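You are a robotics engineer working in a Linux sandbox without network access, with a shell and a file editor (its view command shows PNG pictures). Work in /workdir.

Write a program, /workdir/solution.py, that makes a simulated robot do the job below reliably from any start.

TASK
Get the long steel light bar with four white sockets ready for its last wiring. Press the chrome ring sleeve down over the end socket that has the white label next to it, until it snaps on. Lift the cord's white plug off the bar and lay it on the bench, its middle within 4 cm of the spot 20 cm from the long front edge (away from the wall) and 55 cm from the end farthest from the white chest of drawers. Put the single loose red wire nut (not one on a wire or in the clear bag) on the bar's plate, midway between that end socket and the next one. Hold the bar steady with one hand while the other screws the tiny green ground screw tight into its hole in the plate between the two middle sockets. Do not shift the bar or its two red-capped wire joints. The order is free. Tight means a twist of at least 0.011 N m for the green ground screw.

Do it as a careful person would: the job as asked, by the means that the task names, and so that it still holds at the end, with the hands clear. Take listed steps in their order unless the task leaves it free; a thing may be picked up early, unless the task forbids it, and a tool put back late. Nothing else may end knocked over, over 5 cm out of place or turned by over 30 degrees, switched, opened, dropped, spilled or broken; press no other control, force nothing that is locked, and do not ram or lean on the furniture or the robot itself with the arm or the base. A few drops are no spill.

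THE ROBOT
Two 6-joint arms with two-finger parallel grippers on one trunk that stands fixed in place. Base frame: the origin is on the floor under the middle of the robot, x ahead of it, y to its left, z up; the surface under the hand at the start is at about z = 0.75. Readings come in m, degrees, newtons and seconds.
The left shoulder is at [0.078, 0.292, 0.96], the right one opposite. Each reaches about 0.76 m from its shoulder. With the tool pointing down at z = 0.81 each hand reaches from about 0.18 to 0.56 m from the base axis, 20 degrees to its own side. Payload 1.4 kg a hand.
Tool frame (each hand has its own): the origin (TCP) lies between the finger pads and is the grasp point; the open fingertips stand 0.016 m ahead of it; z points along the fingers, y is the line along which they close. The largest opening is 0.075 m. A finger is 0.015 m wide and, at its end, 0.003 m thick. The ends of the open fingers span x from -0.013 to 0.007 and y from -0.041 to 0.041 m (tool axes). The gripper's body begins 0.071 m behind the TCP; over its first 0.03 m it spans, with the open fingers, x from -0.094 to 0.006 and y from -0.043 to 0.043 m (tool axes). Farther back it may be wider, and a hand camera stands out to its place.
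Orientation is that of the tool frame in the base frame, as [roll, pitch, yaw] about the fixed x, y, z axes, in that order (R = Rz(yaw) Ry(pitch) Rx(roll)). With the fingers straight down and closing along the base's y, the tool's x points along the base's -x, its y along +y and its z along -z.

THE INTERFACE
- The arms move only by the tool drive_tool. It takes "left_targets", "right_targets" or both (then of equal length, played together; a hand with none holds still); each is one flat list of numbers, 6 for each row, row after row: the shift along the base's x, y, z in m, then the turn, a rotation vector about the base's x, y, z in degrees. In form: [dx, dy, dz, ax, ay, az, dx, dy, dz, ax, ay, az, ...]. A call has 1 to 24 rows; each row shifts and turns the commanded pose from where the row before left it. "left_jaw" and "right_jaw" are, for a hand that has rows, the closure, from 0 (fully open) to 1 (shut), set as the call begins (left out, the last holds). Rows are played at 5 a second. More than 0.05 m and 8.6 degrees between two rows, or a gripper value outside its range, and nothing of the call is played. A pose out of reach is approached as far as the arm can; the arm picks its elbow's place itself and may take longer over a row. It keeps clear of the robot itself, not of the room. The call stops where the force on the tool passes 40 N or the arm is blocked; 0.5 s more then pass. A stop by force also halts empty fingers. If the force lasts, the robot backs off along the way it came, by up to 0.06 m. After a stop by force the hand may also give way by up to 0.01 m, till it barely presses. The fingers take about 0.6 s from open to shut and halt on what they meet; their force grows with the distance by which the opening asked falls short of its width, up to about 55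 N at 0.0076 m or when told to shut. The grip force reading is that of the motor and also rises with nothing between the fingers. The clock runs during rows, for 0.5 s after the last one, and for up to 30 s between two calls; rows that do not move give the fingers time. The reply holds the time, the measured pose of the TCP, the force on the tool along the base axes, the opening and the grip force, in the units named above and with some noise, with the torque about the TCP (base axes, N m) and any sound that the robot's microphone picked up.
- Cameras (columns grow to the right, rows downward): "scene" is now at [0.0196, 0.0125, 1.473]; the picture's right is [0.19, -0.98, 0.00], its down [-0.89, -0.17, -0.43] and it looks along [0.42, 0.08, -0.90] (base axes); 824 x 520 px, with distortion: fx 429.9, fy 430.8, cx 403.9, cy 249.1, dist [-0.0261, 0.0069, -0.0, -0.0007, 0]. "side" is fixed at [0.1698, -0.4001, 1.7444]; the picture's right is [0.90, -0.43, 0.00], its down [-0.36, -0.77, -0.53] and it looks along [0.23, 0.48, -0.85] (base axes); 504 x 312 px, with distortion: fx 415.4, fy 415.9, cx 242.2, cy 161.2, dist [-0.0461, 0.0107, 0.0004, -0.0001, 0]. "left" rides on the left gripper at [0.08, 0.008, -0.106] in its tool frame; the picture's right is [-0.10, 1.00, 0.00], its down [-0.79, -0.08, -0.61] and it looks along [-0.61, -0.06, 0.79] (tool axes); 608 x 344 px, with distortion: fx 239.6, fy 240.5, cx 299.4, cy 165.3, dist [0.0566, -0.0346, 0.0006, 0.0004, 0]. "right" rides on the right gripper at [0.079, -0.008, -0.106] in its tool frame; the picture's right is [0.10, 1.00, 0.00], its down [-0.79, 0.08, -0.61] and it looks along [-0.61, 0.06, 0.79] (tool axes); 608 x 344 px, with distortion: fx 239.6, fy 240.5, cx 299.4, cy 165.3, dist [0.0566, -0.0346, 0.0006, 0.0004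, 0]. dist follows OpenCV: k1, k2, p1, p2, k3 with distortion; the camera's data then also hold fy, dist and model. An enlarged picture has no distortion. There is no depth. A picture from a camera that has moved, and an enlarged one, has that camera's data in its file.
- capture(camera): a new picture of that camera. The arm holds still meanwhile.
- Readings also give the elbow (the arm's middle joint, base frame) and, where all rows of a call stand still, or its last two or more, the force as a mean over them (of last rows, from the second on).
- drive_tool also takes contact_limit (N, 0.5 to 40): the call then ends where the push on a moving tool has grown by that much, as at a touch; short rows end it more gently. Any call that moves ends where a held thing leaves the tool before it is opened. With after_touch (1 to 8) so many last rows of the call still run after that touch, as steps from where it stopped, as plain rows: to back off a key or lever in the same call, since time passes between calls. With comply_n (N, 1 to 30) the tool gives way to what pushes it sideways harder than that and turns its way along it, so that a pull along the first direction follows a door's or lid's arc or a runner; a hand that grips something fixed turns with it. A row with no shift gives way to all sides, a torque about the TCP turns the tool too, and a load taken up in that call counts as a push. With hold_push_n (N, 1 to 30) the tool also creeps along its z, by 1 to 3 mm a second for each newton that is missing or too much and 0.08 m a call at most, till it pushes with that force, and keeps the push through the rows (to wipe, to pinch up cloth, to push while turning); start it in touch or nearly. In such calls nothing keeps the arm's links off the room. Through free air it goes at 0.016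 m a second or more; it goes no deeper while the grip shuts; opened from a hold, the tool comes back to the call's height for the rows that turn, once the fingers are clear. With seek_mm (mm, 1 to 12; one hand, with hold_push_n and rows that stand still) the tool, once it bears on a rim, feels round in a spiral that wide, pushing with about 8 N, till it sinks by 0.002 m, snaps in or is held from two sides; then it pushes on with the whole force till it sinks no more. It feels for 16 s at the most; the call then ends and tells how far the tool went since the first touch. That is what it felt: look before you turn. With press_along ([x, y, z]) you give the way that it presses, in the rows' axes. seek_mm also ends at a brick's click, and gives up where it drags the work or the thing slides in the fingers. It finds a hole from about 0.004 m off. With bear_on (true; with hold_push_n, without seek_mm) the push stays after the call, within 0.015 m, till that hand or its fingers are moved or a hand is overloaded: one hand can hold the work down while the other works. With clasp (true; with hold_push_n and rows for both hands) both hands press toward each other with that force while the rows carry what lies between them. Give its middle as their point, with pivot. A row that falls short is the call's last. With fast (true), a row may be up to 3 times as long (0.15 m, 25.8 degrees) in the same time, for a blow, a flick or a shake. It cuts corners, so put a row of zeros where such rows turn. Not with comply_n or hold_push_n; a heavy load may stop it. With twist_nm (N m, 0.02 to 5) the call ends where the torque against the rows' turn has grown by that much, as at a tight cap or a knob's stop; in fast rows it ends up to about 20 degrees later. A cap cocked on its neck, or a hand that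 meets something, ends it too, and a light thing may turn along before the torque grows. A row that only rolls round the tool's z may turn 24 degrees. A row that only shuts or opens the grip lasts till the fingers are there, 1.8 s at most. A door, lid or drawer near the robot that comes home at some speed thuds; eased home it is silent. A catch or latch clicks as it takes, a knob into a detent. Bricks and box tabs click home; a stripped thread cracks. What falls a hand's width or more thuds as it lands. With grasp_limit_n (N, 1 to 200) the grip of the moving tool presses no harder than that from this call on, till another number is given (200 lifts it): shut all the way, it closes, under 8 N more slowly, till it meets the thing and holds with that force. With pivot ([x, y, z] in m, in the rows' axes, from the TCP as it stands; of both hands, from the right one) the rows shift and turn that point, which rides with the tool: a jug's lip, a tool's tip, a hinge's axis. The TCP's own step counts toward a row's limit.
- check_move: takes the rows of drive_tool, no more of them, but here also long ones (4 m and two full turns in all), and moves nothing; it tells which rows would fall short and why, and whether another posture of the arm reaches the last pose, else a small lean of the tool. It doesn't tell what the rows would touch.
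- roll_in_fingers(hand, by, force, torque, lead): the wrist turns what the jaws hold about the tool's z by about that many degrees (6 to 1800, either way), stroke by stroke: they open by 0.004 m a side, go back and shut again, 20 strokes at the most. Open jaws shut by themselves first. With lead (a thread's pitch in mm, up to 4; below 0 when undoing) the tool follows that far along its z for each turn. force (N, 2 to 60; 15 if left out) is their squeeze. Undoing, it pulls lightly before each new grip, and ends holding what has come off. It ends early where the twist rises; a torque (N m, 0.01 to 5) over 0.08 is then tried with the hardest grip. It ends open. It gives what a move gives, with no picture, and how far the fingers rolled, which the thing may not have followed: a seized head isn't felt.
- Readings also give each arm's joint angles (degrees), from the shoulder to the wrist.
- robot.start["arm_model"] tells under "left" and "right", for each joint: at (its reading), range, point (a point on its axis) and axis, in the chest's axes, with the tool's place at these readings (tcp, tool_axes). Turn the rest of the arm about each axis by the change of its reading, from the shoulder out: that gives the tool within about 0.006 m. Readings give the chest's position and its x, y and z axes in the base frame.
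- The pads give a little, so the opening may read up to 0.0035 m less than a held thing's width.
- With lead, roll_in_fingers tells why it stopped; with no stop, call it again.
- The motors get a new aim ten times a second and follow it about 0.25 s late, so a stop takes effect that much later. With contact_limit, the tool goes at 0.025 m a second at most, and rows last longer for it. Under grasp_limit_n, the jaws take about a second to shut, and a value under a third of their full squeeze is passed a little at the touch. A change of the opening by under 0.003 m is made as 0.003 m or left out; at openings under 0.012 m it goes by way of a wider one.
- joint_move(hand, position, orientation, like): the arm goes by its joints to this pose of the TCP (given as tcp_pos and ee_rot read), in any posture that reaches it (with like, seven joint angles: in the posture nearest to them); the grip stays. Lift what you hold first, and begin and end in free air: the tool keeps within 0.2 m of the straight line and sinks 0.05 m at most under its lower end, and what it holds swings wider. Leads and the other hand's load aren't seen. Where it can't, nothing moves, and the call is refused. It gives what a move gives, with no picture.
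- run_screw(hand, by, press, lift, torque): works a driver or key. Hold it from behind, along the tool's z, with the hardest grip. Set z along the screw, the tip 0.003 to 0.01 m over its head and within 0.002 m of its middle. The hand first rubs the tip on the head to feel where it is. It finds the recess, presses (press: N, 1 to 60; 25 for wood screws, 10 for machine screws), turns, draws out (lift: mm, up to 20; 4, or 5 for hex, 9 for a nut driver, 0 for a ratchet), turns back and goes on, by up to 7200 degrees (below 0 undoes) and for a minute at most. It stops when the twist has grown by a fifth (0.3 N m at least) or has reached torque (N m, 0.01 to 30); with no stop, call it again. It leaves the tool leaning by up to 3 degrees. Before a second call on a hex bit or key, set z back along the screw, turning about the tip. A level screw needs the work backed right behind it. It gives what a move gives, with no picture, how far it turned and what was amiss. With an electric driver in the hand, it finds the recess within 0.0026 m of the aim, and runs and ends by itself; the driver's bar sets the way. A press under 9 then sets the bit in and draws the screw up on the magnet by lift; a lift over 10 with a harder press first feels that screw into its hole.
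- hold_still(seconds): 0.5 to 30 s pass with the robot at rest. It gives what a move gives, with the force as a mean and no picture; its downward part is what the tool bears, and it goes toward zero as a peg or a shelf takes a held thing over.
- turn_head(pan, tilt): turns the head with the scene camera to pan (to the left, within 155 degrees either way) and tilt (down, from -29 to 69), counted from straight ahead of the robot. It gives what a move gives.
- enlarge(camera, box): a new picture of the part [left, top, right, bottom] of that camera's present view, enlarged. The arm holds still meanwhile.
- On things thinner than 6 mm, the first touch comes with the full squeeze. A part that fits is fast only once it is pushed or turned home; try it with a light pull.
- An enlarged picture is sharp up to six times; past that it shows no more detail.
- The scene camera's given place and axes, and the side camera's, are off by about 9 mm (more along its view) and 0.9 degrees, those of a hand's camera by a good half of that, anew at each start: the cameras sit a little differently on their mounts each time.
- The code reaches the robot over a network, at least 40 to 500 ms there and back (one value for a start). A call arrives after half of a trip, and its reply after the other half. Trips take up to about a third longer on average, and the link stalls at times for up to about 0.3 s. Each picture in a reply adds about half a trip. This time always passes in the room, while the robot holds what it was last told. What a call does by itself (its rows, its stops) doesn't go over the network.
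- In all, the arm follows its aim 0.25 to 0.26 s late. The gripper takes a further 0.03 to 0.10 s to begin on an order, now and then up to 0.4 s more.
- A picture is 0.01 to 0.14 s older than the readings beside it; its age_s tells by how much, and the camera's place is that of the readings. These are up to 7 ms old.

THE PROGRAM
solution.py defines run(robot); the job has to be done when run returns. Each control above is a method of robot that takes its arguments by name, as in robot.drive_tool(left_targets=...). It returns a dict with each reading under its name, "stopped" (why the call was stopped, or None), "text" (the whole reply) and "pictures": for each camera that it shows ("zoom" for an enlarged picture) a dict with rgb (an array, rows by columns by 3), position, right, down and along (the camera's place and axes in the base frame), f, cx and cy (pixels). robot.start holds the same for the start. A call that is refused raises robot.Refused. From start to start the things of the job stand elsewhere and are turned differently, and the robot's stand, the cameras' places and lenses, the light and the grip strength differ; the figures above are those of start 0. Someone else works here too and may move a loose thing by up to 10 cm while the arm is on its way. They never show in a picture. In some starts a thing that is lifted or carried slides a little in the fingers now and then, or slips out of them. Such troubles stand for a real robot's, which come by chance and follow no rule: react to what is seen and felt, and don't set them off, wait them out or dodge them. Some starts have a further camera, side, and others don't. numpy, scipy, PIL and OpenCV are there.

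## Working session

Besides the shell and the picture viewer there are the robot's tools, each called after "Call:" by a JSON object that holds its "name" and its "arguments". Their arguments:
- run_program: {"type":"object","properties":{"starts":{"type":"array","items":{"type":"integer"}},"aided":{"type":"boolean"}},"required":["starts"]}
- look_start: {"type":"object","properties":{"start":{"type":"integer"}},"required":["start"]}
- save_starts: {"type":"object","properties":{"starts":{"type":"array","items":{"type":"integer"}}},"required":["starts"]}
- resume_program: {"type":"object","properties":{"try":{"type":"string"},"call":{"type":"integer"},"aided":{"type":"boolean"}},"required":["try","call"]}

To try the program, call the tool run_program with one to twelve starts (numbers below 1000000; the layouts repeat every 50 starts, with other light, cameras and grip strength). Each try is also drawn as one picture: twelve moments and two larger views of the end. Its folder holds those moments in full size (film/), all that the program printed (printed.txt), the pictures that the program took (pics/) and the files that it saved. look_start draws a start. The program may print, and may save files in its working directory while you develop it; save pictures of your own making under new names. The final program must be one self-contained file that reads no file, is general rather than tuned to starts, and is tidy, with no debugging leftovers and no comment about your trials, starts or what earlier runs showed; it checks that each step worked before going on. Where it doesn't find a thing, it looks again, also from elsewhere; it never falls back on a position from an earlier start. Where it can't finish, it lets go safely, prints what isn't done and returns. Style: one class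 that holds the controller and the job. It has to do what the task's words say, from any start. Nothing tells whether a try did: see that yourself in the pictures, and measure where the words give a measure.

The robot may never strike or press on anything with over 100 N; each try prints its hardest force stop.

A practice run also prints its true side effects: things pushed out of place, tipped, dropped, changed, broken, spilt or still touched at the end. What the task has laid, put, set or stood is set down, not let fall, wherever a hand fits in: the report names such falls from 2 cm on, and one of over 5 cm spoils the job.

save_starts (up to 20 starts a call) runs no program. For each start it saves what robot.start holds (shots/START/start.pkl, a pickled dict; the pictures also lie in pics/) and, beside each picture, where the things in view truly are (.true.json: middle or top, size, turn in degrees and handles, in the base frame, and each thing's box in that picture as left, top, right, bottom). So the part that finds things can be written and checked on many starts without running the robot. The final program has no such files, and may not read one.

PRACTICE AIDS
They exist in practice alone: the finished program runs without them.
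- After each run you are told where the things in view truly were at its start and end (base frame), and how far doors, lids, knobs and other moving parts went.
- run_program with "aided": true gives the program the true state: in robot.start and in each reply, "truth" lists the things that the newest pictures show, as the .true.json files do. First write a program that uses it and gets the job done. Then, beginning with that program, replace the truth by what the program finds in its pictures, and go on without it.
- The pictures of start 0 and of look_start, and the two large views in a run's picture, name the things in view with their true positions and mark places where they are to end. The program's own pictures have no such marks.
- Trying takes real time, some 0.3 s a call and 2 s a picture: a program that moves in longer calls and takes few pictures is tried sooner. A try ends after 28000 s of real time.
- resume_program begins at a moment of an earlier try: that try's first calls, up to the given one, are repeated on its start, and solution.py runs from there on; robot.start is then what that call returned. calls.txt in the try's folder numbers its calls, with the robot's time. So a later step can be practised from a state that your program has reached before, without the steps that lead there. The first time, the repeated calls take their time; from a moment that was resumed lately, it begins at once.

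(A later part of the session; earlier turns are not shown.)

View /workdir/v/a.png

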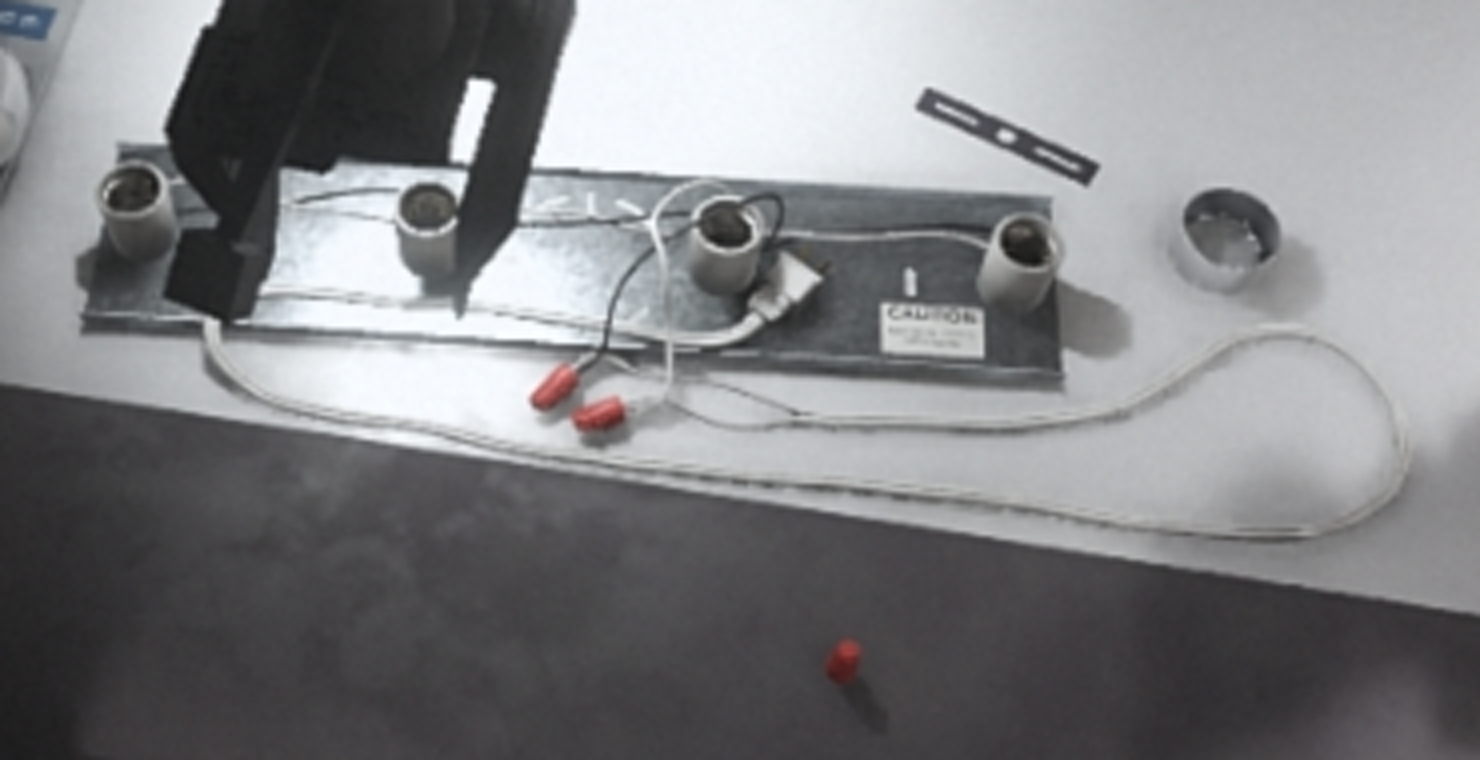

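View /workdir/v/b.png

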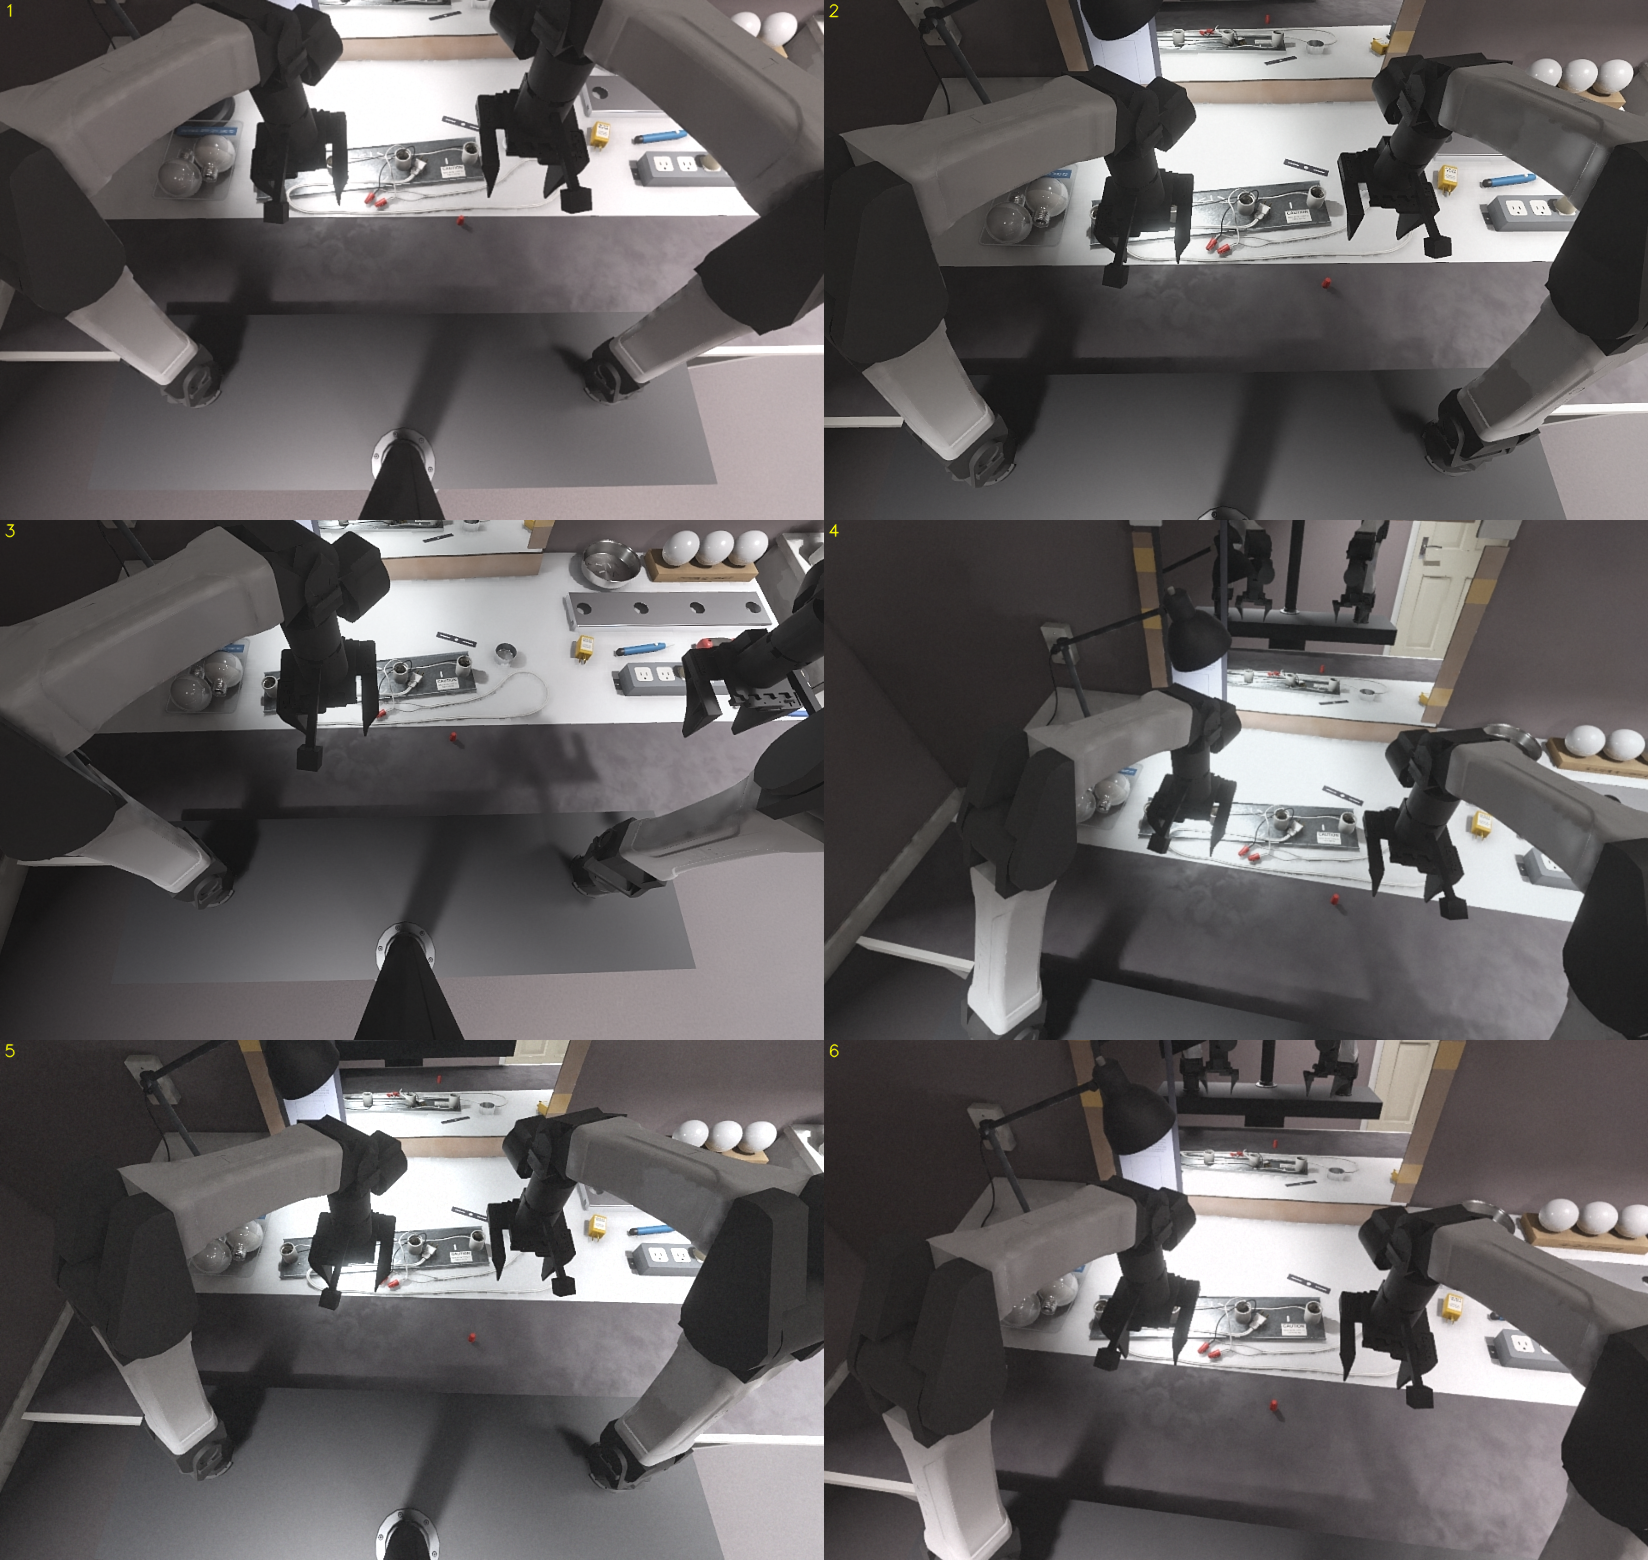

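View /workdir/v/c.png

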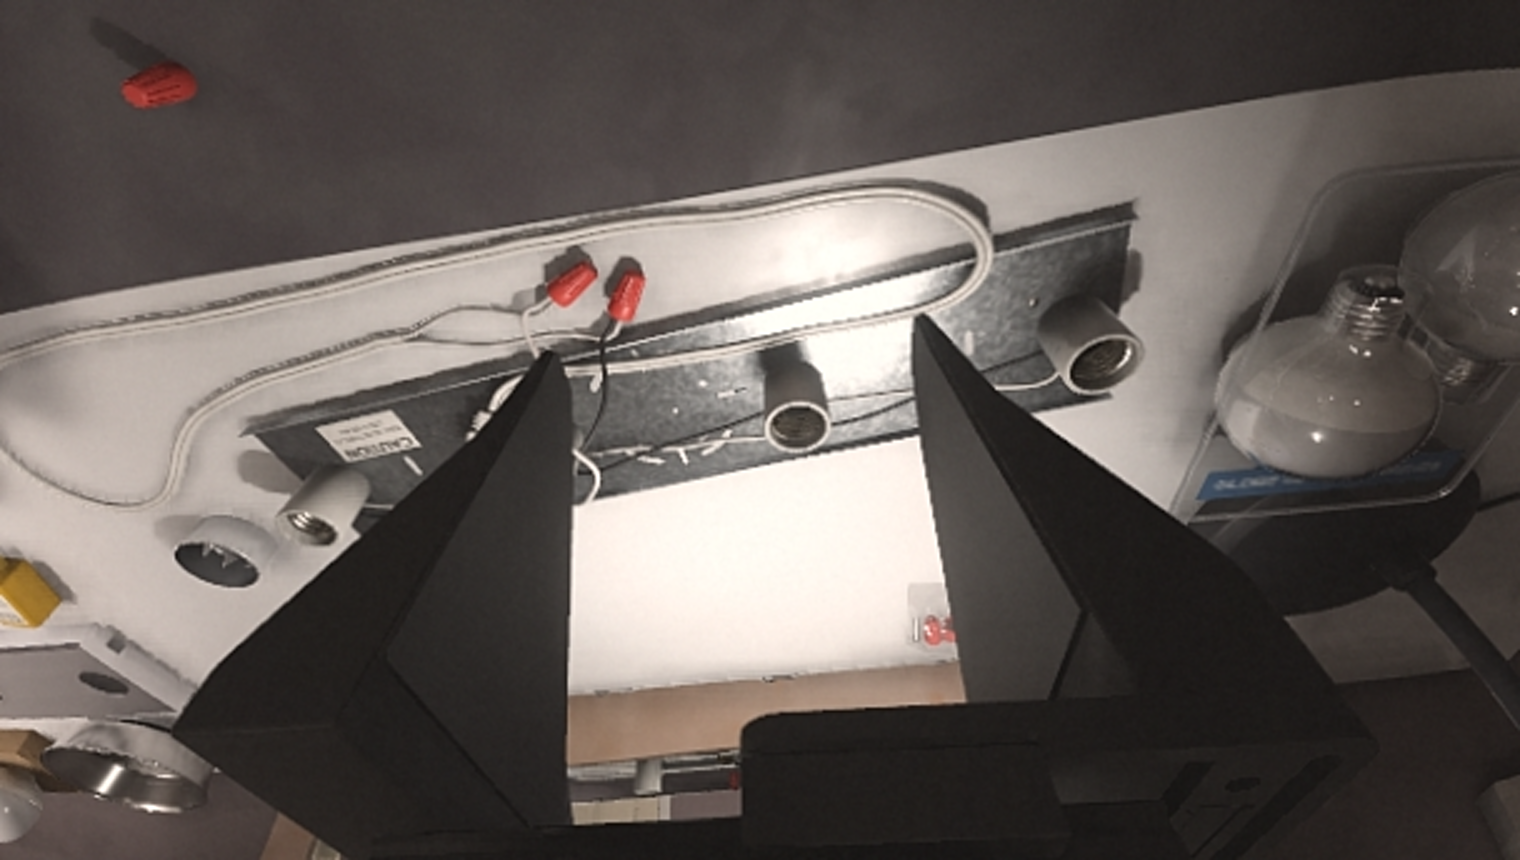

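Call:
{"name": "save_starts", "arguments": {"starts": [20,21,22,23,24,25,26,27,28,29,30,31,32,33,34,35,36,37,38,39]}}

```text
shots/20: start.pkl, pics/000_scene.true.json, pics/000_right.true.json, pics/000_left.true.json, pics/000_side.true.json
shots/21: start.pkl, pics/000_scene.true.json, pics/000_right.true.json, pics/000_left.true.json, pics/000_side.true.json
shots/22: start.pkl, pics/000_scene.true.json, pics/000_right.true.json, pics/000_left.true.json, pics/000_side.true.json
shots/23: start.pkl, pics/000_scene.true.json, pics/000_right.true.json, pics/000_left.true.json, pics/000_side.true.json
shots/24: start.pkl, pics/000_scene.true.json, pics/000_right.true.json, pics/000_left.true.json, pics/000_side.true.json
shots/25: start.pkl, pics/000_scene.true.json, pics/000_right.true.json, pics/000_left.true.json, pics/000_side.true.json
shots/26: start.pkl, pics/000_scene.true.json, pics/000_right.true.json, pics/000_left.true.json, pics/000_side.true.json
shots/27: start.pkl, pics/000_scene.true.json, pics/000_right.true.json, pics/000_left.true.json, pics/000_side.true.json
shots/28: start.pkl, pics/000_scene.true.json, pics/000_right.true.json, pics/000_left.true.json, pics/000_side.true.json
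shots/29: start.pkl, pics/000_scene.true.json, pics/000_right.true.json, pics/000_left.true.json, pics/000_side.true.json
shots/30: start.pkl, pics/000_scene.true.json, pics/000_right.true.json, pics/000_left.true.json, pics/000_side.true.json
shots/31: start.pkl, pics/000_scene.true.json, pics/000_right.true.json, pics/000_left.true.json, pics/000_side.true.json
shots/32: start.pkl, pics/000_scene.true.json, pics/000_right.true.json, pics/000_left.true.json, pics/000_side.true.json
shots/33: start.pkl, pics/000_scene.true.json, pics/000_right.true.json, pics/000_left.true.json, pics/000_side.true.json
shots/34: start.pkl, pics/000_scene.true.json, pics/000_right.true.json, pics/000_left.true.json, pics/000_side.true.json
shots/35: start.pkl, pics/000_scene.true.json, pics/000_right.true.json, pics/000_left.true.json, pics/000_side.true.json
shots/36: start.pkl, pics/000_scene.true.json, pics/000_right.true.json, pics/000_left.true.json, pics/000_side.true.json
shots/37: start.pkl, pics/000_scene.true.json, pics/000_right.true.json, pics/000_left.true.json, pics/000_side.true.json
shots/38: start.pkl, pics/000_scene.true.json, pics/000_right.true.json, pics/000_left.true.json, pics/000_side.true.json
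shots/39: start.pkl, pics/000_scene.true.json, pics/000_right.true.json, pics/000_left.true.json, pics/000_side.true.json
```

Call:
{"name": "save_starts", "arguments": {"starts": [40,41,42,43,44,45,46,47,48,49]}}

```text
shots/40: start.pkl, pics/000_scene.true.json, pics/000_right.true.json, pics/000_left.true.json, pics/000_side.true.json
shots/41: start.pkl, pics/000_scene.true.json, pics/000_right.true.json, pics/000_left.true.json, pics/000_side.true.json
shots/42: start.pkl, pics/000_scene.true.json, pics/000_right.true.json, pics/000_left.true.json, pics/000_side.true.json
shots/43: start.pkl, pics/000_scene.true.json, pics/000_right.true.json, pics/000_left.true.json, pics/000_side.true.json
shots/44: start.pkl, pics/000_scene.true.json, pics/000_right.true.json, pics/000_left.true.json, pics/000_side.true.json
shots/45: start.pkl, pics/000_scene.true.json, pics/000_right.true.json, pics/000_left.true.json, pics/000_side.true.json
shots/46: start.pkl, pics/000_scene.true.json, pics/000_right.true.json, pics/000_left.true.json, pics/000_side.true.json
shots/47: start.pkl, pics/000_scene.true.json, pics/000_right.true.json, pics/000_left.true.json, pics/000_side.true.json
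shots/48: start.pkl, pics/000_scene.true.json, pics/000_right.true.json, pics/000_left.true.json, pics/000_side.true.json
shots/49: start.pkl, pics/000_scene.true.json, pics/000_right.true.json, pics/000_left.true.json, pics/000_side.true.json
```

```bash
cd /workdir; python3 -c "
import json,glob,collections,pickle
names=collections.Counter()
ex={}
for s in range(50):
    T={}
    for f in glob.glob(f'shots/{s}/pics/*.true.json'):
        for t in json.load(open(f))['things']:
            T[t['name']]=t
    for n in T: names[n]+=1; ex[n]=T[n]
    def g(n):
        if n not in T: return '-'
        t=T[n]; return (t.get('centre') or t.get('top'), t.get('yaw'), t.get('tilt'))
    print(s,'bench',g('bench top')[:2],'bar',g('vanity light bar')[:2],'plug',g('extension cord plug')[:2],'nut',g('spare wire nut'))
print(names)
for n in ex: print(ex[n])
"
```

```text
0 bench ([0.46, -0.11, 0.75], -90.0) bar ([0.507, 0.069, 0.76], -84.0) plug ([0.506, -0.038, 0.76], -121.0) nut ([0.312, -0.083, 0.762], -38.0, 0)
1 bench ([0.46, -0.11, 0.75], -90.0) bar ([0.507, 0.069, 0.76], -84.0) plug ([0.506, -0.038, 0.76], -121.0) nut ([0.376, -0.118, 0.762], 141.0, 0)
2 bench ([0.46, -0.16, 0.75], -90.0) bar ([0.507, 0.019, 0.76], -84.0) plug ([0.506, -0.088, 0.76], -121.0) nut ([0.344, -0.197, 0.762], 1.0, 0)
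3 bench ([0.46, -0.11, 0.75], -90.0) bar ([0.507, 0.069, 0.76], -84.0) plug ([0.506, -0.038, 0.76], -121.0) nut ([0.358, -0.112, 0.762], 26.0, 0)
4 bench ([0.51, -0.11, 0.75], -90.0) bar ([0.557, 0.069, 0.76], -84.0) plug ([0.556, -0.038, 0.76], -121.0) nut ([0.403, -0.124, 0.762], 21.0, 0)
5 bench ([0.46, -0.11, 0.75], -90.0) bar ([0.507, 0.069, 0.76], -84.0) plug ([0.506, -0.038, 0.76], -121.0) nut ([0.296, -0.123, 0.762], 103.0, 0)
6 bench ([0.51, -0.06, 0.75], -90.0) bar ([0.557, 0.119, 0.76], -84.0) plug ([0.556, 0.012, 0.76], -121.0) nut ([0.375, -0.027, 0.762], 57.0, 0)
7 bench ([0.46, -0.16, 0.75], -90.0) bar ([0.507, 0.019, 0.76], -84.0) plug ([0.506, -0.088, 0.76], -121.0) nut ([0.346, -0.199, 0.762], 124.0, 0)
8 bench ([0.51, -0.06, 0.75], -90.0) bar ([0.557, 0.119, 0.76], -84.0) plug ([0.556, 0.012, 0.76], -121.0) nut ([0.398, -0.035, 0.762], 133.0, 0)
9 bench ([0.46, -0.06, 0.75], -90.0) bar ([0.507, 0.119, 0.76], -84.0) plug ([0.506, 0.012, 0.76], -121.0) nut ([0.308, -0.061, 0.762], 91.0, 0)
10 bench ([0.46, -0.06, 0.75], -90.0) bar ([0.507, 0.119, 0.76], -84.0) plug ([0.506, 0.012, 0.76], -121.0) nut ([0.353, -0.029, 0.762], -45.0, 0)
11 bench ([0.46, -0.06, 0.75], -90.0) bar ([0.507, 0.119, 0.76], -84.0) plug ([0.506, 0.012, 0.76], -121.0) nut ([0.343, -0.113, 0.762], -61.0, 0)
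12 bench ([0.46, -0.11, 0.75], -90.0) bar ([0.507, 0.069, 0.76], -84.0) plug ([0.506, -0.038, 0.76], -121.0) nut ([0.384, -0.151, 0.762], 140.0, 0)
13 bench ([0.46, -0.11, 0.75], -90.0) bar ([0.507, 0.069, 0.76], -84.0) plug ([0.506, -0.038, 0.76], -121.0) nut ([0.333, -0.133, 0.762], 141.0, 0)
14 bench ([0.46, -0.06, 0.75], -90.0) bar ([0.507, 0.119, 0.76], -84.0) plug ([0.506, 0.012, 0.76], -121.0) nut ([0.309, -0.033, 0.762], 172.0, 0)
15 bench ([0.46, -0.11, 0.75], -90.0) bar ([0.507, 0.069, 0.76], -84.0) plug ([0.506, -0.038, 0.76], -121.0) nut ([0.295, -0.128, 0.762], -44.0, 0)
16 bench ([0.46, -0.11, 0.75], -90.0) bar ([0.507, 0.069, 0.76], -84.0) plug ([0.506, -0.038, 0.76], -121.0) nut ([0.373, -0.14, 0.762], 7.0, 0)
17 bench ([0.46, -0.16, 0.75], -90.0) bar ([0.507, 0.019, 0.76], -84.0) plug ([0.506, -0.088, 0.76], -121.0) nut ([0.341, -0.15, 0.762], 168.0, 0)
18 bench ([0.46, -0.06, 0.75], -90.0) bar ([0.507, 0.12, 0.76], -84.0) plug ([0.506, 0.012, 0.76], -121.0) nut ([0.344, -0.078, 0.762], 91.0, 0)
19 bench ([0.46, -0.11, 0.75], -90.0) bar ([0.507, 0.069, 0.76], -84.0) plug ([0.506, -0.038, 0.76], -121.0) nut ([0.34, -0.156, 0.762], 39.0, 0)
20 bench ([0.46, -0.11, 0.75], -90.0) bar ([0.507, 0.069, 0.76], -84.0) plug ([0.506, -0.038, 0.76], -121.0) nut ([0.352, -0.126, 0.762], -9.0, 0)
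21 bench ([0.46, -0.11, 0.75], -90.0) bar ([0.507, 0.069, 0.76], -84.0) plug ([0.506, -0.038, 0.76], -121.0) nut ([0.304, -0.092, 0.762], -152.0, 0)
22 bench ([0.46, -0.11, 0.75], -90.0) bar ([0.507, 0.07, 0.76], -84.0) plug ([0.506, -0.038, 0.76], -121.0) nut ([0.355, -0.128, 0.762], -50.0, 0)
23 bench ([0.51, -0.06, 0.75], -90.0) bar ([0.557, 0.119, 0.76], -84.0) plug ([0.556, 0.012, 0.76], -121.0) nut ([0.418, -0.044, 0.762], 67.0, 0)
24 bench ([0.46, -0.06, 0.75], -90.0) bar ([0.507, 0.119, 0.76], -84.0) plug ([0.506, 0.012, 0.76], -121.0) nut ([0.346, -0.075, 0.762], -104.0, 0)
25 bench ([0.51, -0.11, 0.75], -90.0) bar ([0.557, 0.069, 0.76], -84.0) plug ([0.556, -0.038, 0.76], -121.0) nut ([0.371, -0.098, 0.762], -60.0, 0)
26 bench ([0.46, -0.11, 0.75], -90.0) bar ([0.507, 0.069, 0.76], -84.0) plug ([0.506, -0.038, 0.76], -121.0) nut ([0.359, -0.123, 0.762], -160.0, 0)
27 bench ([0.46, -0.06, 0.75], -90.0) bar ([0.507, 0.119, 0.76], -84.0) plug ([0.506, 0.012, 0.76], -121.0) nut ([0.326, -0.045, 0.762], -116.0, 0)
28 bench ([0.46, -0.11, 0.75], -90.0) bar ([0.507, 0.069, 0.76], -84.0) plug ([0.506, -0.038, 0.76], -121.0) nut ([0.382, -0.165, 0.762], -19.0, 0)
29 bench ([0.46, -0.11, 0.75], -90.0) bar ([0.507, 0.069, 0.76], -84.0) plug ([0.506, -0.038, 0.76], -121.0) nut ([0.349, -0.078, 0.762], 110.0, 0)
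30 bench ([0.46, -0.06, 0.75], -90.0) bar ([0.507, 0.119, 0.76], -84.0) plug ([0.506, 0.012, 0.76], -121.0) nut ([0.291, -0.072, 0.762], 157.0, 0)
31 bench ([0.46, -0.16, 0.75], -90.0) bar ([0.507, 0.019, 0.76], -84.0) plug ([0.506, -0.088, 0.76], -121.0) nut ([0.369, -0.15, 0.762], 165.0, 0)
32 bench ([0.46, -0.11, 0.75], -90.0) bar ([0.507, 0.069, 0.76], -84.0) plug ([0.506, -0.038, 0.76], -121.0) nut ([0.378, -0.081, 0.762], 43.0, 0)
33 bench ([0.46, -0.11, 0.75], -90.0) bar ([0.507, 0.069, 0.76], -84.0) plug ([0.506, -0.038, 0.76], -121.0) nut ([0.381, -0.134, 0.762], 31.0, 0)
34 bench ([0.51, -0.06, 0.75], -90.0) bar ([0.557, 0.119, 0.76], -84.0) plug ([0.556, 0.012, 0.76], -121.0) nut ([0.401, -0.033, 0.762], -179.0, 0)
35 bench ([0.46, -0.11, 0.75], -90.0) bar ([0.507, 0.069, 0.76], -84.0) plug ([0.506, -0.038, 0.76], -121.0) nut ([0.376, -0.112, 0.762], -13.0, 0)
36 bench ([0.46, -0.11, 0.75], -90.0) bar ([0.507, 0.069, 0.76], -84.0) plug ([0.506, -0.038, 0.76], -121.0) nut ([0.368, -0.159, 0.762], -68.0, 0)
37 bench ([0.46, -0.16, 0.75], -90.0) bar ([0.507, 0.019, 0.76], -84.0) plug ([0.506, -0.088, 0.76], -121.0) nut ([0.312, -0.167, 0.762], -79.0, 0)
38 bench ([0.46, -0.16, 0.75], -90.0) bar ([0.507, 0.019, 0.76], -84.0) plug ([0.506, -0.088, 0.76], -121.0) nut ([0.373, -0.157, 0.762], 80.0, 0)
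39 bench ([0.46, -0.06, 0.75], -90.0) bar ([0.507, 0.119, 0.76], -84.0) plug ([0.506, 0.012, 0.76], -121.0) nut ([0.37, -0.062, 0.762], 16.0, 0)
40 bench ([0.51, -0.11, 0.75], -90.0) bar ([0.557, 0.069, 0.76], -84.0) plug ([0.556, -0.038, 0.76], -121.0) nut ([0.351, -0.122, 0.762], 54.0, 0)
41 bench ([0.46, -0.11, 0.75], -90.0) bar ([0.507, 0.069, 0.76], -84.0) plug ([0.506, -0.038, 0.76], -121.0) nut ([0.354, -0.136, 0.762], 30.0, 0)
42 bench ([0.46, -0.11, 0.75], -90.0) bar ([0.507, 0.069, 0.76], -84.0) plug ([0.506, -0.038, 0.76], -121.0) nut ([0.372, -0.141, 0.762], -172.0, 0)
43 bench ([0.46, -0.16, 0.75], -90.0) bar ([0.507, 0.019, 0.76], -84.0) plug ([0.506, -0.088, 0.76], -121.0) nut ([0.351, -0.139, 0.762], -5.0, 0)
44 bench ([0.46, -0.16, 0.75], -90.0) bar ([0.507, 0.019, 0.76], -84.0) plug ([0.506, -0.088, 0.76], -121.0) nut ([0.35, -0.142, 0.762], 99.0, 0)
45 bench ([0.51, -0.06, 0.75], -90.0) bar ([0.557, 0.119, 0.76], -84.0) plug ([0.556, 0.012, 0.76], -121.0) nut ([0.36, -0.078, 0.762], -51.0, 0)
46 bench ([0.51, -0.11, 0.75], -90.0) bar ([0.557, 0.069, 0.76], -84.0) plug ([0.556, -0.038, 0.76], -121.0) nut ([0.377, -0.14, 0.762], 85.0, 0)
47 bench ([0.46, -0.11, 0.75], -90.0) bar ([0.507, 0.069, 0.76], -84.0) plug ([0.506, -0.038, 0.76], -121.0) nut ([0.341, -0.168, 0.762], -133.0, 0)
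48 bench ([0.46, -0.06, 0.75], -90.0) bar ([0.507, 0.119, 0.76], -84.0) plug ([0.506, 0.012, 0.76], -121.0) nut ([0.295, -0.039, 0.762], -65.0, 0)
49 bench ([0.46, -0.16, 0.75], -90.0) bar ([0.507, 0.019, 0.76], -84.0) plug ([0.506, -0.088, 0.76], -121.0) nut ([0.309, -0.172, 0.762], -15.0, 0)
Counter({'fourth lampholder': 50, 'extension cord plug': 50, 'bench top': 50, 'spare wire nut': 50, 'light bar last gap': 50, 'vanity light bar': 50, 'wire nut': 50, 'live cord tail': 48, 'neutral cord tail': 47, 'white lead': 46, 'second lampholder': 45, 'black lead': 42, 'split cord end': 37, 'extension cord': 27, 'white wire splice': 26, 'black wire splice': 21, 'third lampholder': 17, 'first lampholder': 13, 'plug-in lampholder': 12, 'chrome socket sleeve': 6, 'reset button': 4, 'power block switch': 3, 'battery cap': 2, 'test button': 1, 'voltage pen': 1, 'outlet tester': 1, 'dimmer knob': 1, 'globe bulb': 1})
{'name': 'fourth lampholder', 'centre': [0.529, -0.197, 0.767], 'moves': 'turns', 'axis': [0.0, 0.0, 1.0], 'pivot': [0.529, -0.197, 0.75], 'now': 0.0, 'shut_open': [-2.0, 2.0], 'box': [134, 209, 163, 236]}
{'name': 'extension cord plug', 'centre': [0.506, -0.088, 0.76], 'size': [0.023, 0.015, 0.05], 'yaw': -121.0, 'tilt': 90, 'foot_top_z': [0.752, 0.767]}
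{'name': 'bench top', 'top': [0.46, -0.16, 0.75], 'size': [1.7, 0.69], 'yaw': -90.0}
{'name': 'spare wire nut', 'centre': [0.309, -0.172, 0.762], 'size': [0.014, 0.014, 0.024], 'yaw': -15.0, 'tilt': 0, 'foot_top_z': [0.75, 0.774], 'box': [76, 77, 102, 93]}
{'name': 'light bar last gap', 'top': [0.514, -0.126, 0.752], 'size': [0.1, 0.08], 'yaw': -84.0}
{'name': 'vanity light bar', 'centre': [0.507, 0.019, 0.76], 'size': [0.482, 0.106, 0.02], 'yaw': -84.0, 'tilt': 0, 'foot_top_z': [0.75, 0.77], 'box': [124, 137, 448, 230]}
{'name': 'wire nut', 'centre': [0.418, -0.006, 0.757], 'size': [0.014, 0.014, 0.024], 'yaw': -152.0, 'tilt': 90, 'foot_top_z': [0.75, 0.764], 'box': [243, 144, 261, 160]}
{'name': 'black wire splice', 'centre': [0.437, 0.062, 0.757], 'size': [0.006, 0.003, 0.027], 'yaw': -127.0, 'tilt': 90, 'foot_top_z': [0.756, 0.758]}
{'name': 'white wire splice', 'centre': [0.423, 0.085, 0.757], 'size': [0.006, 0.003, 0.027], 'yaw': -152.0, 'tilt': 90, 'foot_top_z': [0.756, 0.758]}
{'name': 'second lampholder', 'centre': [0.499, 0.092, 0.767], 'moves': 'turns', 'axis': [0.0, 0.0, 1.0], 'pivot': [0.499, 0.092, 0.75], 'now': 0.0, 'shut_open': [-2.0, 2.0], 'box': [314, 179, 340, 214]}
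{'name': 'white lead', 'centre': [0.494, -0.034, 0.78], 'corners': [[0.539, -0.039, 0.788], [0.428, -0.027, 0.757], [0.428, -0.032, 0.759], [0.534, -0.063, 0.765]], 'top_z': 0.797, 'box': [238, 158, 255, 230]}
{'name': 'black lead', 'centre': [0.501, -0.038, 0.784], 'corners': [[0.534, -0.078, 0.781], [0.447, 0.002, 0.757], [0.447, 0.002, 0.757], [0.534, -0.078, 0.776]], 'top_z': 0.802, 'box': [238, 167, 263, 222]}
{'name': 'live cord tail', 'centre': [0.447, -0.049, 0.753], 'corners': [[0.449, 0.005, 0.757], [0.449, 0.005, 0.757], [0.44, -0.105, 0.753], [0.44, -0.105, 0.753]], 'top_z': 0.757, 'box': [190, 166, 266, 171]}
{'name': 'plug-in lampholder', 'centre': [0.54, -0.645, 0.803], 'size': [0.035, 0.035, 0.057], 'yaw': -90.0, 'tilt': 0, 'foot_top_z': [0.774, 0.831]}
{'name': 'neutral cord tail', 'centre': [0.431, -0.065, 0.753], 'corners': [[0.436, -0.105, 0.753], [0.431, -0.026, 0.757], [0.431, -0.026, 0.757], [0.436, -0.105, 0.753]], 'top_z': 0.757, 'box': [189, 157, 241, 167]}
{'name': 'first lampholder', 'centre': [0.484, 0.236, 0.767], 'moves': 'turns', 'axis': [0.0, 0.0, 1.0], 'pivot': [0.484, 0.236, 0.75], 'now': 0.0, 'shut_open': [-2.0, 2.0], 'box': [412, 162, 450, 196]}
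{'name': 'split cord end', 'centre': [0.438, -0.112, 0.752], 'size': [0.014, 0.007, 0.005], 'yaw': -90.0, 'tilt': 0, 'foot_top_z': [0.75, 0.755], 'box': [180, 164, 191, 170]}
{'name': 'extension cord', 'centre': [0.442, -0.012, 0.754], 'corners': [[0.518, -0.27, 0.753], [0.448, 0.284, 0.761], [0.417, 0.278, 0.758], [0.445, -0.281, 0.753]], 'top_z': 0.762, 'box': [50, 114, 394, 206]}
{'name': 'third lampholder', 'centre': [0.514, -0.053, 0.767], 'moves': 'turns', 'axis': [0.0, 0.0, 1.0], 'pivot': [0.514, -0.053, 0.75], 'now': 0.0, 'shut_open': [-2.0, 2.0], 'box': [238, 195, 249, 227]}
{'name': 'reset button', 'centre': [0.48, -0.684, 0.792], 'handles': [[0.48, -0.684, 0.795]], 'moves': 'slides', 'axis': [0.0, 0.0, -1.0], 'now': -0.0, 'shut_open': [0.0, 0.003]}
{'name': 'test button', 'centre': [0.5, -0.634, 0.792], 'handles': [[0.5, -0.634, 0.795]], 'moves': 'slides', 'axis': [0.0, 0.0, -1.0], 'now': -0.0, 'shut_open': [0.0, 0.003]}
{'name': 'power block switch', 'centre': [0.49, -0.742, 0.794], 'handles': [[0.49, -0.752, 0.8], [0.49, -0.73, 0.796]], 'moves': 'turns', 'axis': [1.0, 0.0, 0.0], 'pivot': [0.49, -0.742, 0.792], 'now': -12.0, 'shut_open': [-12.0, 12.0]}
{'name': 'battery cap', 'centre': [0.574, -0.527, 0.759], 'size': [0.018, 0.018, 0.006], 'yaw': 99.0, 'tilt': 90, 'foot_top_z': [0.75, 0.769], 'box': [14, 228, 27, 238]}
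{'name': 'voltage pen', 'centre': [0.585, -0.55, 0.759], 'size': [0.019, 0.018, 0.141], 'yaw': 99.0, 'tilt': 90, 'foot_top_z': [0.75, 0.769], 'box': [25, 237, 66, 253]}
{'name': 'outlet tester', 'centre': [0.578, -0.391, 0.763], 'size': [0.032, 0.027, 0.072], 'yaw': -107.0, 'tilt': 90, 'foot_top_z': [0.75, 0.777], 'box': [91, 228, 117, 254]}
{'name': 'dimmer knob', 'centre': [0.49, -0.763, 0.797], 'handles': [[0.49, -0.763, 0.798]], 'moves': 'turns', 'axis': [0.0, 0.0, -1.0], 'pivot': [0.49, -0.763, 0.79], 'now': 135.0, 'shut_open': [-135.0, 135.0]}
{'name': 'chrome socket sleeve', 'centre': [0.57, -0.25, 0.761], 'size': [0.05, 0.05, 0.022], 'yaw': -90.0, 'tilt': 0, 'foot_top_z': [0.75, 0.772], 'box': [88, 206, 122, 231]}
{'name': 'globe bulb', 'centre': [0.559, 0.391, 0.791], 'size': [0.077, 0.077, 0.1], 'yaw': 88.0, 'tilt': 88, 'foot_top_z': [0.75, 0.831], 'box': [442, 168, 495, 218]}
```

```bash
cd /workdir; python3 -c "
import json,glob,collections,pickle
for s in range(50):
    T={}
    for f in glob.glob(f'shots/{s}/pics/*.true.json'):
        for t in json.load(open(f))['things']:
            T[t['name']]=t
    d=pickle.load(open(f'shots/{s}/start.pkl','rb'))
    print(s,T['bench top']['top'],T.get('chrome socket sleeve',{}).get('centre'),d['left_tcp_pos'],d['right_tcp_pos'],d['head pan, tilt'],list(d['pictures']), d['pictures']['scene']['position'], d['pictures']['left']['f'],d['pictures']['left']['rgb'].shape)
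"
cat > solution.py <<'EOF'
import numpy as np
def run(robot):
    s=robot.start
    print(s.get('truth'))
    r=robot.drive_tool(left_targets=[0,0.03,0.01,0,0,0]*8,right_targets=[0,0,0,0,0,0]*8)
    print(r['text'])
    print({k:(v if k!='pictures' else list(v)) for k,v in r.items() if k!='text'})
    r=robot.capture(camera='scene')
    print(r['text'])
    for box in ([280,120,450,227],[400,120,570,227],[380,140,480,203],[520,130,620,193],[420,140,520,203]):
        r=robot.enlarge(camera='scene',box=box)
        print(r['text']); p=r['pictures']['zoom']; print({k:(v.shape if k=='rgb' else v) for k,v in p.items()})
    print(r.get('truth'))
EOF
```

```text
0 [0.46, -0.11, 0.75] None [0.3691, 0.1349, 0.9307] [0.3222, -0.5319, 0.9319] [10.7, 64.6] ['scene', 'right', 'left', 'side'] [0.0196 0.0125 1.473 ] 239.6 (344, 608, 3)
1 [0.46, -0.11, 0.75] None [0.3072, 0.1317, 0.9726] [0.2934, -0.1592, 1.021] [-0.1, 67.5] ['scene', 'right', 'left', 'side'] [ 1.6500e-02 -1.0000e-04  1.4696e+00] 239.6 (344, 608, 3)
2 [0.46, -0.16, 0.75] None [0.3164, 0.1034, 0.9311] [0.3526, -0.238, 0.9303] [-0.7, 61.9] ['scene', 'right', 'left', 'side'] [ 2.4500e-02 -9.0000e-04  1.4761e+00] 239.6 (344, 608, 3)
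3 [0.46, -0.11, 0.75] None [0.2548, 0.0951, 1.0026] [0.2579, -0.4702, 0.9807] [-0.9, 68.8] ['scene', 'right', 'left', 'side'] [ 1.4500e-02 -9.0000e-04  1.4683e+00] 239.6 (344, 608, 3)
4 [0.51, -0.11, 0.75] None [0.37, 0.1378, 0.9308] [0.3457, -0.1889, 0.9308] [10.1, 46.7] ['scene', 'right', 'left', 'side'] [0.0413 0.0155 1.4974] 239.6 (344, 608, 3)
5 [0.46, -0.11, 0.75] None [0.3213, 0.0971, 0.9311] [0.3487, -0.184, 0.9307] [2.2, 61.7] ['scene', 'right', 'left', 'side'] [0.0247 0.0027 1.4764] 239.6 (344, 608, 3)
6 [0.51, -0.06, 0.75] None [0.3594, 0.1663, 0.9315] [0.3599, -0.1595, 0.9306] [7.4, 51.2] ['scene', 'right', 'left', 'side'] [0.0372 0.0108 1.4905] 239.6 (344, 608, 3)
7 [0.46, -0.16, 0.75] None [0.3259, 0.0744, 0.9526] [0.2363, -0.4905, 1.0185] [5.5, 55.2] ['scene', 'right', 'left', 'side'] [0.0328 0.0076 1.4848] 239.6 (344, 608, 3)
8 [0.51, -0.06, 0.75] None [0.2985, 0.1491, 0.9691] [0.272, -0.447, 0.9765] [20.1, 60.3] ['scene', 'right', 'left', 'side'] [0.0222 0.0249 1.4781] 239.6 (344, 608, 3)
9 [0.46, -0.06, 0.75] None [0.3031, 0.1417, 0.9686] [0.2712, -0.4455, 0.9739] [12.0, 51.7] ['scene', 'right', 'left', 'side'] [0.0356 0.0174 1.4899] 239.6 (344, 608, 3)
10 [0.46, -0.06, 0.75] None [0.2808, 0.1803, 1.0135] [0.275, -0.4448, 0.9871] [6.6, 55.4] ['scene', 'right', 'left', 'side'] [0.0324 0.009  1.4846] 239.6 (344, 608, 3)
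11 [0.46, -0.06, 0.75] None [0.3597, 0.1636, 0.9311] [0.3019, -0.1413, 1.0057] [14.0, 51.7] ['scene', 'right', 'left', 'side'] [0.0349 0.0202 1.4899] 239.6 (344, 608, 3)
12 [0.46, -0.11, 0.75] None [0.3168, 0.0957, 0.9328] [0.3184, -0.5376, 0.9326] [-9.3, 56.5] ['scene', 'right', 'left', 'side'] [ 0.0305 -0.0125  1.4831] 239.6 (344, 608, 3)
13 [0.46, -0.11, 0.75] None [0.313, 0.1116, 0.9631] [0.294, -0.1574, 1.0142] [6.9, 65.8] ['scene', 'right', 'left', 'side'] [0.0185 0.0079 1.4715] 239.6 (344, 608, 3)
14 [0.46, -0.06, 0.75] None [0.3617, 0.1561, 0.931] [0.3474, -0.5067, 0.9267] [19.6, 55.4] ['scene', 'right', 'left', 'side'] [0.0283 0.0265 1.4846] 239.6 (344, 608, 3)
15 [0.46, -0.11, 0.75] None [0.3189, 0.0984, 0.9299] [0.2571, -0.4708, 0.9745] [11.9, 51.3] ['scene', 'right', 'left', 'side'] [0.036  0.0173 1.4904] 239.6 (344, 608, 3)
16 [0.46, -0.11, 0.75] None [0.3165, 0.1043, 0.9311] [0.2569, -0.4725, 0.9988] [-11.7, 65.0] ['scene', 'right', 'left', 'side'] [ 0.0187 -0.0134  1.4724] 239.6 (344, 608, 3)
17 [0.46, -0.16, 0.75] None [0.3116, 0.1211, 0.9579] [0.2388, -0.4891, 1.0045] [-1.1, 54.1] ['scene', 'right', 'left', 'side'] [ 0.0346 -0.0015  1.4864] 239.6 (344, 608, 3)
18 [0.46, -0.06, 0.75] None [0.2513, 0.1049, 1.0187] [0.341, -0.505, 0.9314] [2.6, 51.1] ['scene', 'right', 'left', 'side'] [0.0386 0.0038 1.4899] 239.6 (344, 608, 3)
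19 [0.46, -0.11, 0.75] None [0.3046, 0.1376, 1.0167] [0.2981, -0.1485, 1.0016] [-10.9, 67.3] ['scene', 'right', 'left', 'side'] [ 0.0157 -0.0119  1.4698] 239.6 (344, 608, 3)
20 [0.46, -0.11, 0.75] None [0.3056, 0.138, 0.9583] [0.3224, -0.5384, 0.9325] [12.1, 63.3] ['scene', 'right', 'left', 'side'] [0.0211 0.0144 1.4745] 239.6 (344, 608, 3)
21 [0.46, -0.11, 0.75] None [0.3142, 0.1157, 0.9712] [0.3214, -0.5337, 0.9319] [-9.8, 58.8] ['scene', 'right', 'left', 'side'] [ 0.0276 -0.0126  1.48  ] 239.6 (344, 608, 3)
22 [0.46, -0.11, 0.75] None [0.2627, 0.0757, 0.9718] [0.2546, -0.4675, 1.0141] [11.9, 59.9] ['scene', 'right', 'left', 'side'] [0.0256 0.015  1.4787] 239.6 (344, 608, 3)
23 [0.51, -0.06, 0.75] [0.62, -0.2, 0.761] [0.3041, 0.1385, 0.9902] [0.3708, -0.1339, 0.9314] [12.4, 63.5] ['scene', 'right', 'left', 'side'] [0.0207 0.0146 1.4742] 239.6 (344, 608, 3)
24 [0.46, -0.06, 0.75] None [0.3475, 0.1879, 0.9553] [0.3079, -0.1275, 0.9598] [-3.9, 51.8] ['scene', 'right', 'left', 'side'] [ 0.037  -0.0057  1.4896] 239.6 (344, 608, 3)
25 [0.51, -0.11, 0.75] None [0.3736, 0.1297, 0.9309] [0.293, -0.158, 1.0238] [-1.7, 61.2] ['scene', 'right', 'left', 'side'] [ 0.0255 -0.0022  1.477 ] 239.6 (344, 608, 3)
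26 [0.46, -0.11, 0.75] None [0.321, 0.0884, 0.9317] [0.2572, -0.4712, 0.9981] [19.1, 54.3] ['scene', 'right', 'left', 'side'] [0.0299 0.0263 1.4861] 239.6 (344, 608, 3)
27 [0.46, -0.06, 0.75] None [0.3597, 0.1655, 0.9315] [0.3694, -0.1373, 0.9311] [15.1, 53.7] ['scene', 'right', 'left', 'side'] [0.0321 0.0212 1.4869] 239.6 (344, 608, 3)
28 [0.46, -0.11, 0.75] [0.57, -0.25, 0.761] [0.2616, 0.0734, 1.0105] [0.3514, -0.1806, 0.9311] [9.7, 66.3] ['scene', 'right', 'left', 'side'] [0.0172 0.0107 1.4709] 239.6 (344, 608, 3)
29 [0.46, -0.11, 0.75] None [0.3069, 0.1335, 0.973] [0.3215, -0.5316, 0.9326] [14.3, 61.5] ['scene', 'right', 'left', 'side'] [0.0227 0.0175 1.4766] 239.6 (344, 608, 3)
30 [0.46, -0.06, 0.75] None [0.3108, 0.1238, 1.0044] [0.275, -0.4494, 0.9814] [24.7, 55.7] ['scene', 'right', 'left', 'side'] [0.0254 0.0328 1.4843] 239.6 (344, 608, 3)
31 [0.46, -0.16, 0.75] None [0.3227, 0.0813, 0.9313] [0.2958, -0.5566, 0.9322] [-21.2, 67.7] ['scene', 'right', 'left', 'side'] [ 0.0119 -0.0224  1.4694] 239.6 (344, 608, 3)
32 [0.46, -0.11, 0.75] None [0.3681, 0.145, 0.9311] [0.3845, -0.2121, 0.9303] [13.8, 57.9] ['scene', 'right', 'left', 'side'] [0.0277 0.0181 1.4812] 239.6 (344, 608, 3)
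33 [0.46, -0.11, 0.75] None [0.3649, 0.1556, 0.9317] [0.2565, -0.4711, 1.0126] [15.0, 54.8] ['scene', 'right', 'left', 'side'] [0.031  0.0206 1.4855] 239.6 (344, 608, 3)
34 [0.51, -0.06, 0.75] None [0.3076, 0.128, 0.9737] [0.3196, -0.0952, 0.9318] [-0.7, 48.1] ['scene', 'right', 'left', 'side'] [ 4.1300e-02 -1.1000e-03  1.4952e+00] 239.6 (344, 608, 3)
35 [0.46, -0.11, 0.75] [0.57, -0.25, 0.761] [0.3012, 0.1456, 0.9726] [0.4033, -0.2302, 0.9295] [16.2, 47.3] ['scene', 'right', 'left', 'side'] [0.0386 0.0246 1.4964] 239.6 (344, 608, 3)
36 [0.46, -0.11, 0.75] None [0.3615, 0.1593, 0.9311] [0.3831, -0.2296, 0.9303] [0.9, 68.0] ['scene', 'right', 'left', 'side'] [1.5600e-02 1.0000e-03 1.4691e+00] 239.6 (344, 608, 3)
37 [0.46, -0.16, 0.75] [0.57, -0.3, 0.761] [0.2604, 0.0794, 1.0076] [0.3158, -0.2357, 0.9923] [15.7, 59.5] ['scene', 'right', 'left', 'side'] [0.0249 0.02   1.479 ] 239.6 (344, 608, 3)
38 [0.46, -0.16, 0.75] None [0.3262, 0.0731, 0.9319] [0.239, -0.4884, 0.9845] [-16.5, 64.9] ['scene', 'right', 'left', 'side'] [ 0.0175 -0.0188  1.4725] 239.6 (344, 608, 3)
39 [0.46, -0.06, 0.75] [0.57, -0.2, 0.761] [0.3082, 0.1307, 1.003] [0.3605, -0.1597, 0.931] [9.6, 61.7] ['scene', 'right', 'left', 'side'] [0.0238 0.0117 1.4764] 239.6 (344, 608, 3)
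40 [0.51, -0.11, 0.75] None [0.3075, 0.1313, 0.9724] [0.32, -0.5349, 0.9317] [-12.9, 53.3] ['scene', 'right', 'left', 'side'] [ 0.0334 -0.0182  1.4875] 239.6 (344, 608, 3)
41 [0.46, -0.11, 0.75] None [0.3023, 0.139, 1.0134] [0.2923, -0.1615, 0.9836] [-13.0, 52.0] ['scene', 'right', 'left', 'side'] [ 0.0348 -0.0187  1.4893] 239.6 (344, 608, 3)
42 [0.46, -0.11, 0.75] None [0.3736, 0.1273, 0.9311] [0.2569, -0.4723, 0.988] [13.2, 60.7] ['scene', 'right', 'left', 'side'] [0.0242 0.0164 1.4777] 239.6 (344, 608, 3)
43 [0.46, -0.16, 0.75] None [0.2639, 0.0659, 0.9902] [0.3182, -0.229, 1.0021] [-18.4, 67.1] ['scene', 'right', 'left', 'side'] [ 0.0138 -0.02    1.47  ] 239.6 (344, 608, 3)
44 [0.46, -0.16, 0.75] None [0.3267, 0.0651, 0.9317] [0.295, -0.5575, 0.9323] [-14.9, 55.6] ['scene', 'right', 'left', 'side'] [ 0.03   -0.0202  1.4843] 239.6 (344, 608, 3)
45 [0.51, -0.06, 0.75] None [0.3661, 0.2157, 0.9301] [0.2705, -0.4489, 0.9753] [7.4, 53.3] ['scene', 'right', 'left', 'side'] [0.0348 0.0105 1.4876] 239.6 (344, 608, 3)
46 [0.51, -0.11, 0.75] None [0.3549, 0.1758, 0.9313] [0.2561, -0.4705, 0.9935] [-2.6, 46.9] ['scene', 'right', 'left', 'side'] [ 0.0424 -0.0039  1.4971] 239.6 (344, 608, 3)
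47 [0.46, -0.11, 0.75] [0.57, -0.25, 0.761] [0.3049, 0.1404, 1.0044] [0.3375, -0.204, 0.9307] [0.4, 52.9] ['scene', 'right', 'left', 'side'] [3.590e-02 6.000e-04 1.488e+00] 239.6 (344, 608, 3)
48 [0.46, -0.06, 0.75] None [0.2951, 0.1556, 0.9812] [0.2734, -0.4459, 0.99] [8.8, 67.4] ['scene', 'right', 'left', 'side'] [0.0158 0.0096 1.4698] 239.6 (344, 608, 3)
49 [0.46, -0.16, 0.75] None [0.327, 0.0625, 0.9317] [0.2395, -0.4893, 1.0229] [-10.4, 57.7] ['scene', 'right', 'left', 'side'] [ 0.0288 -0.0137  1.4815] 239.6 (344, 608, 3)
```

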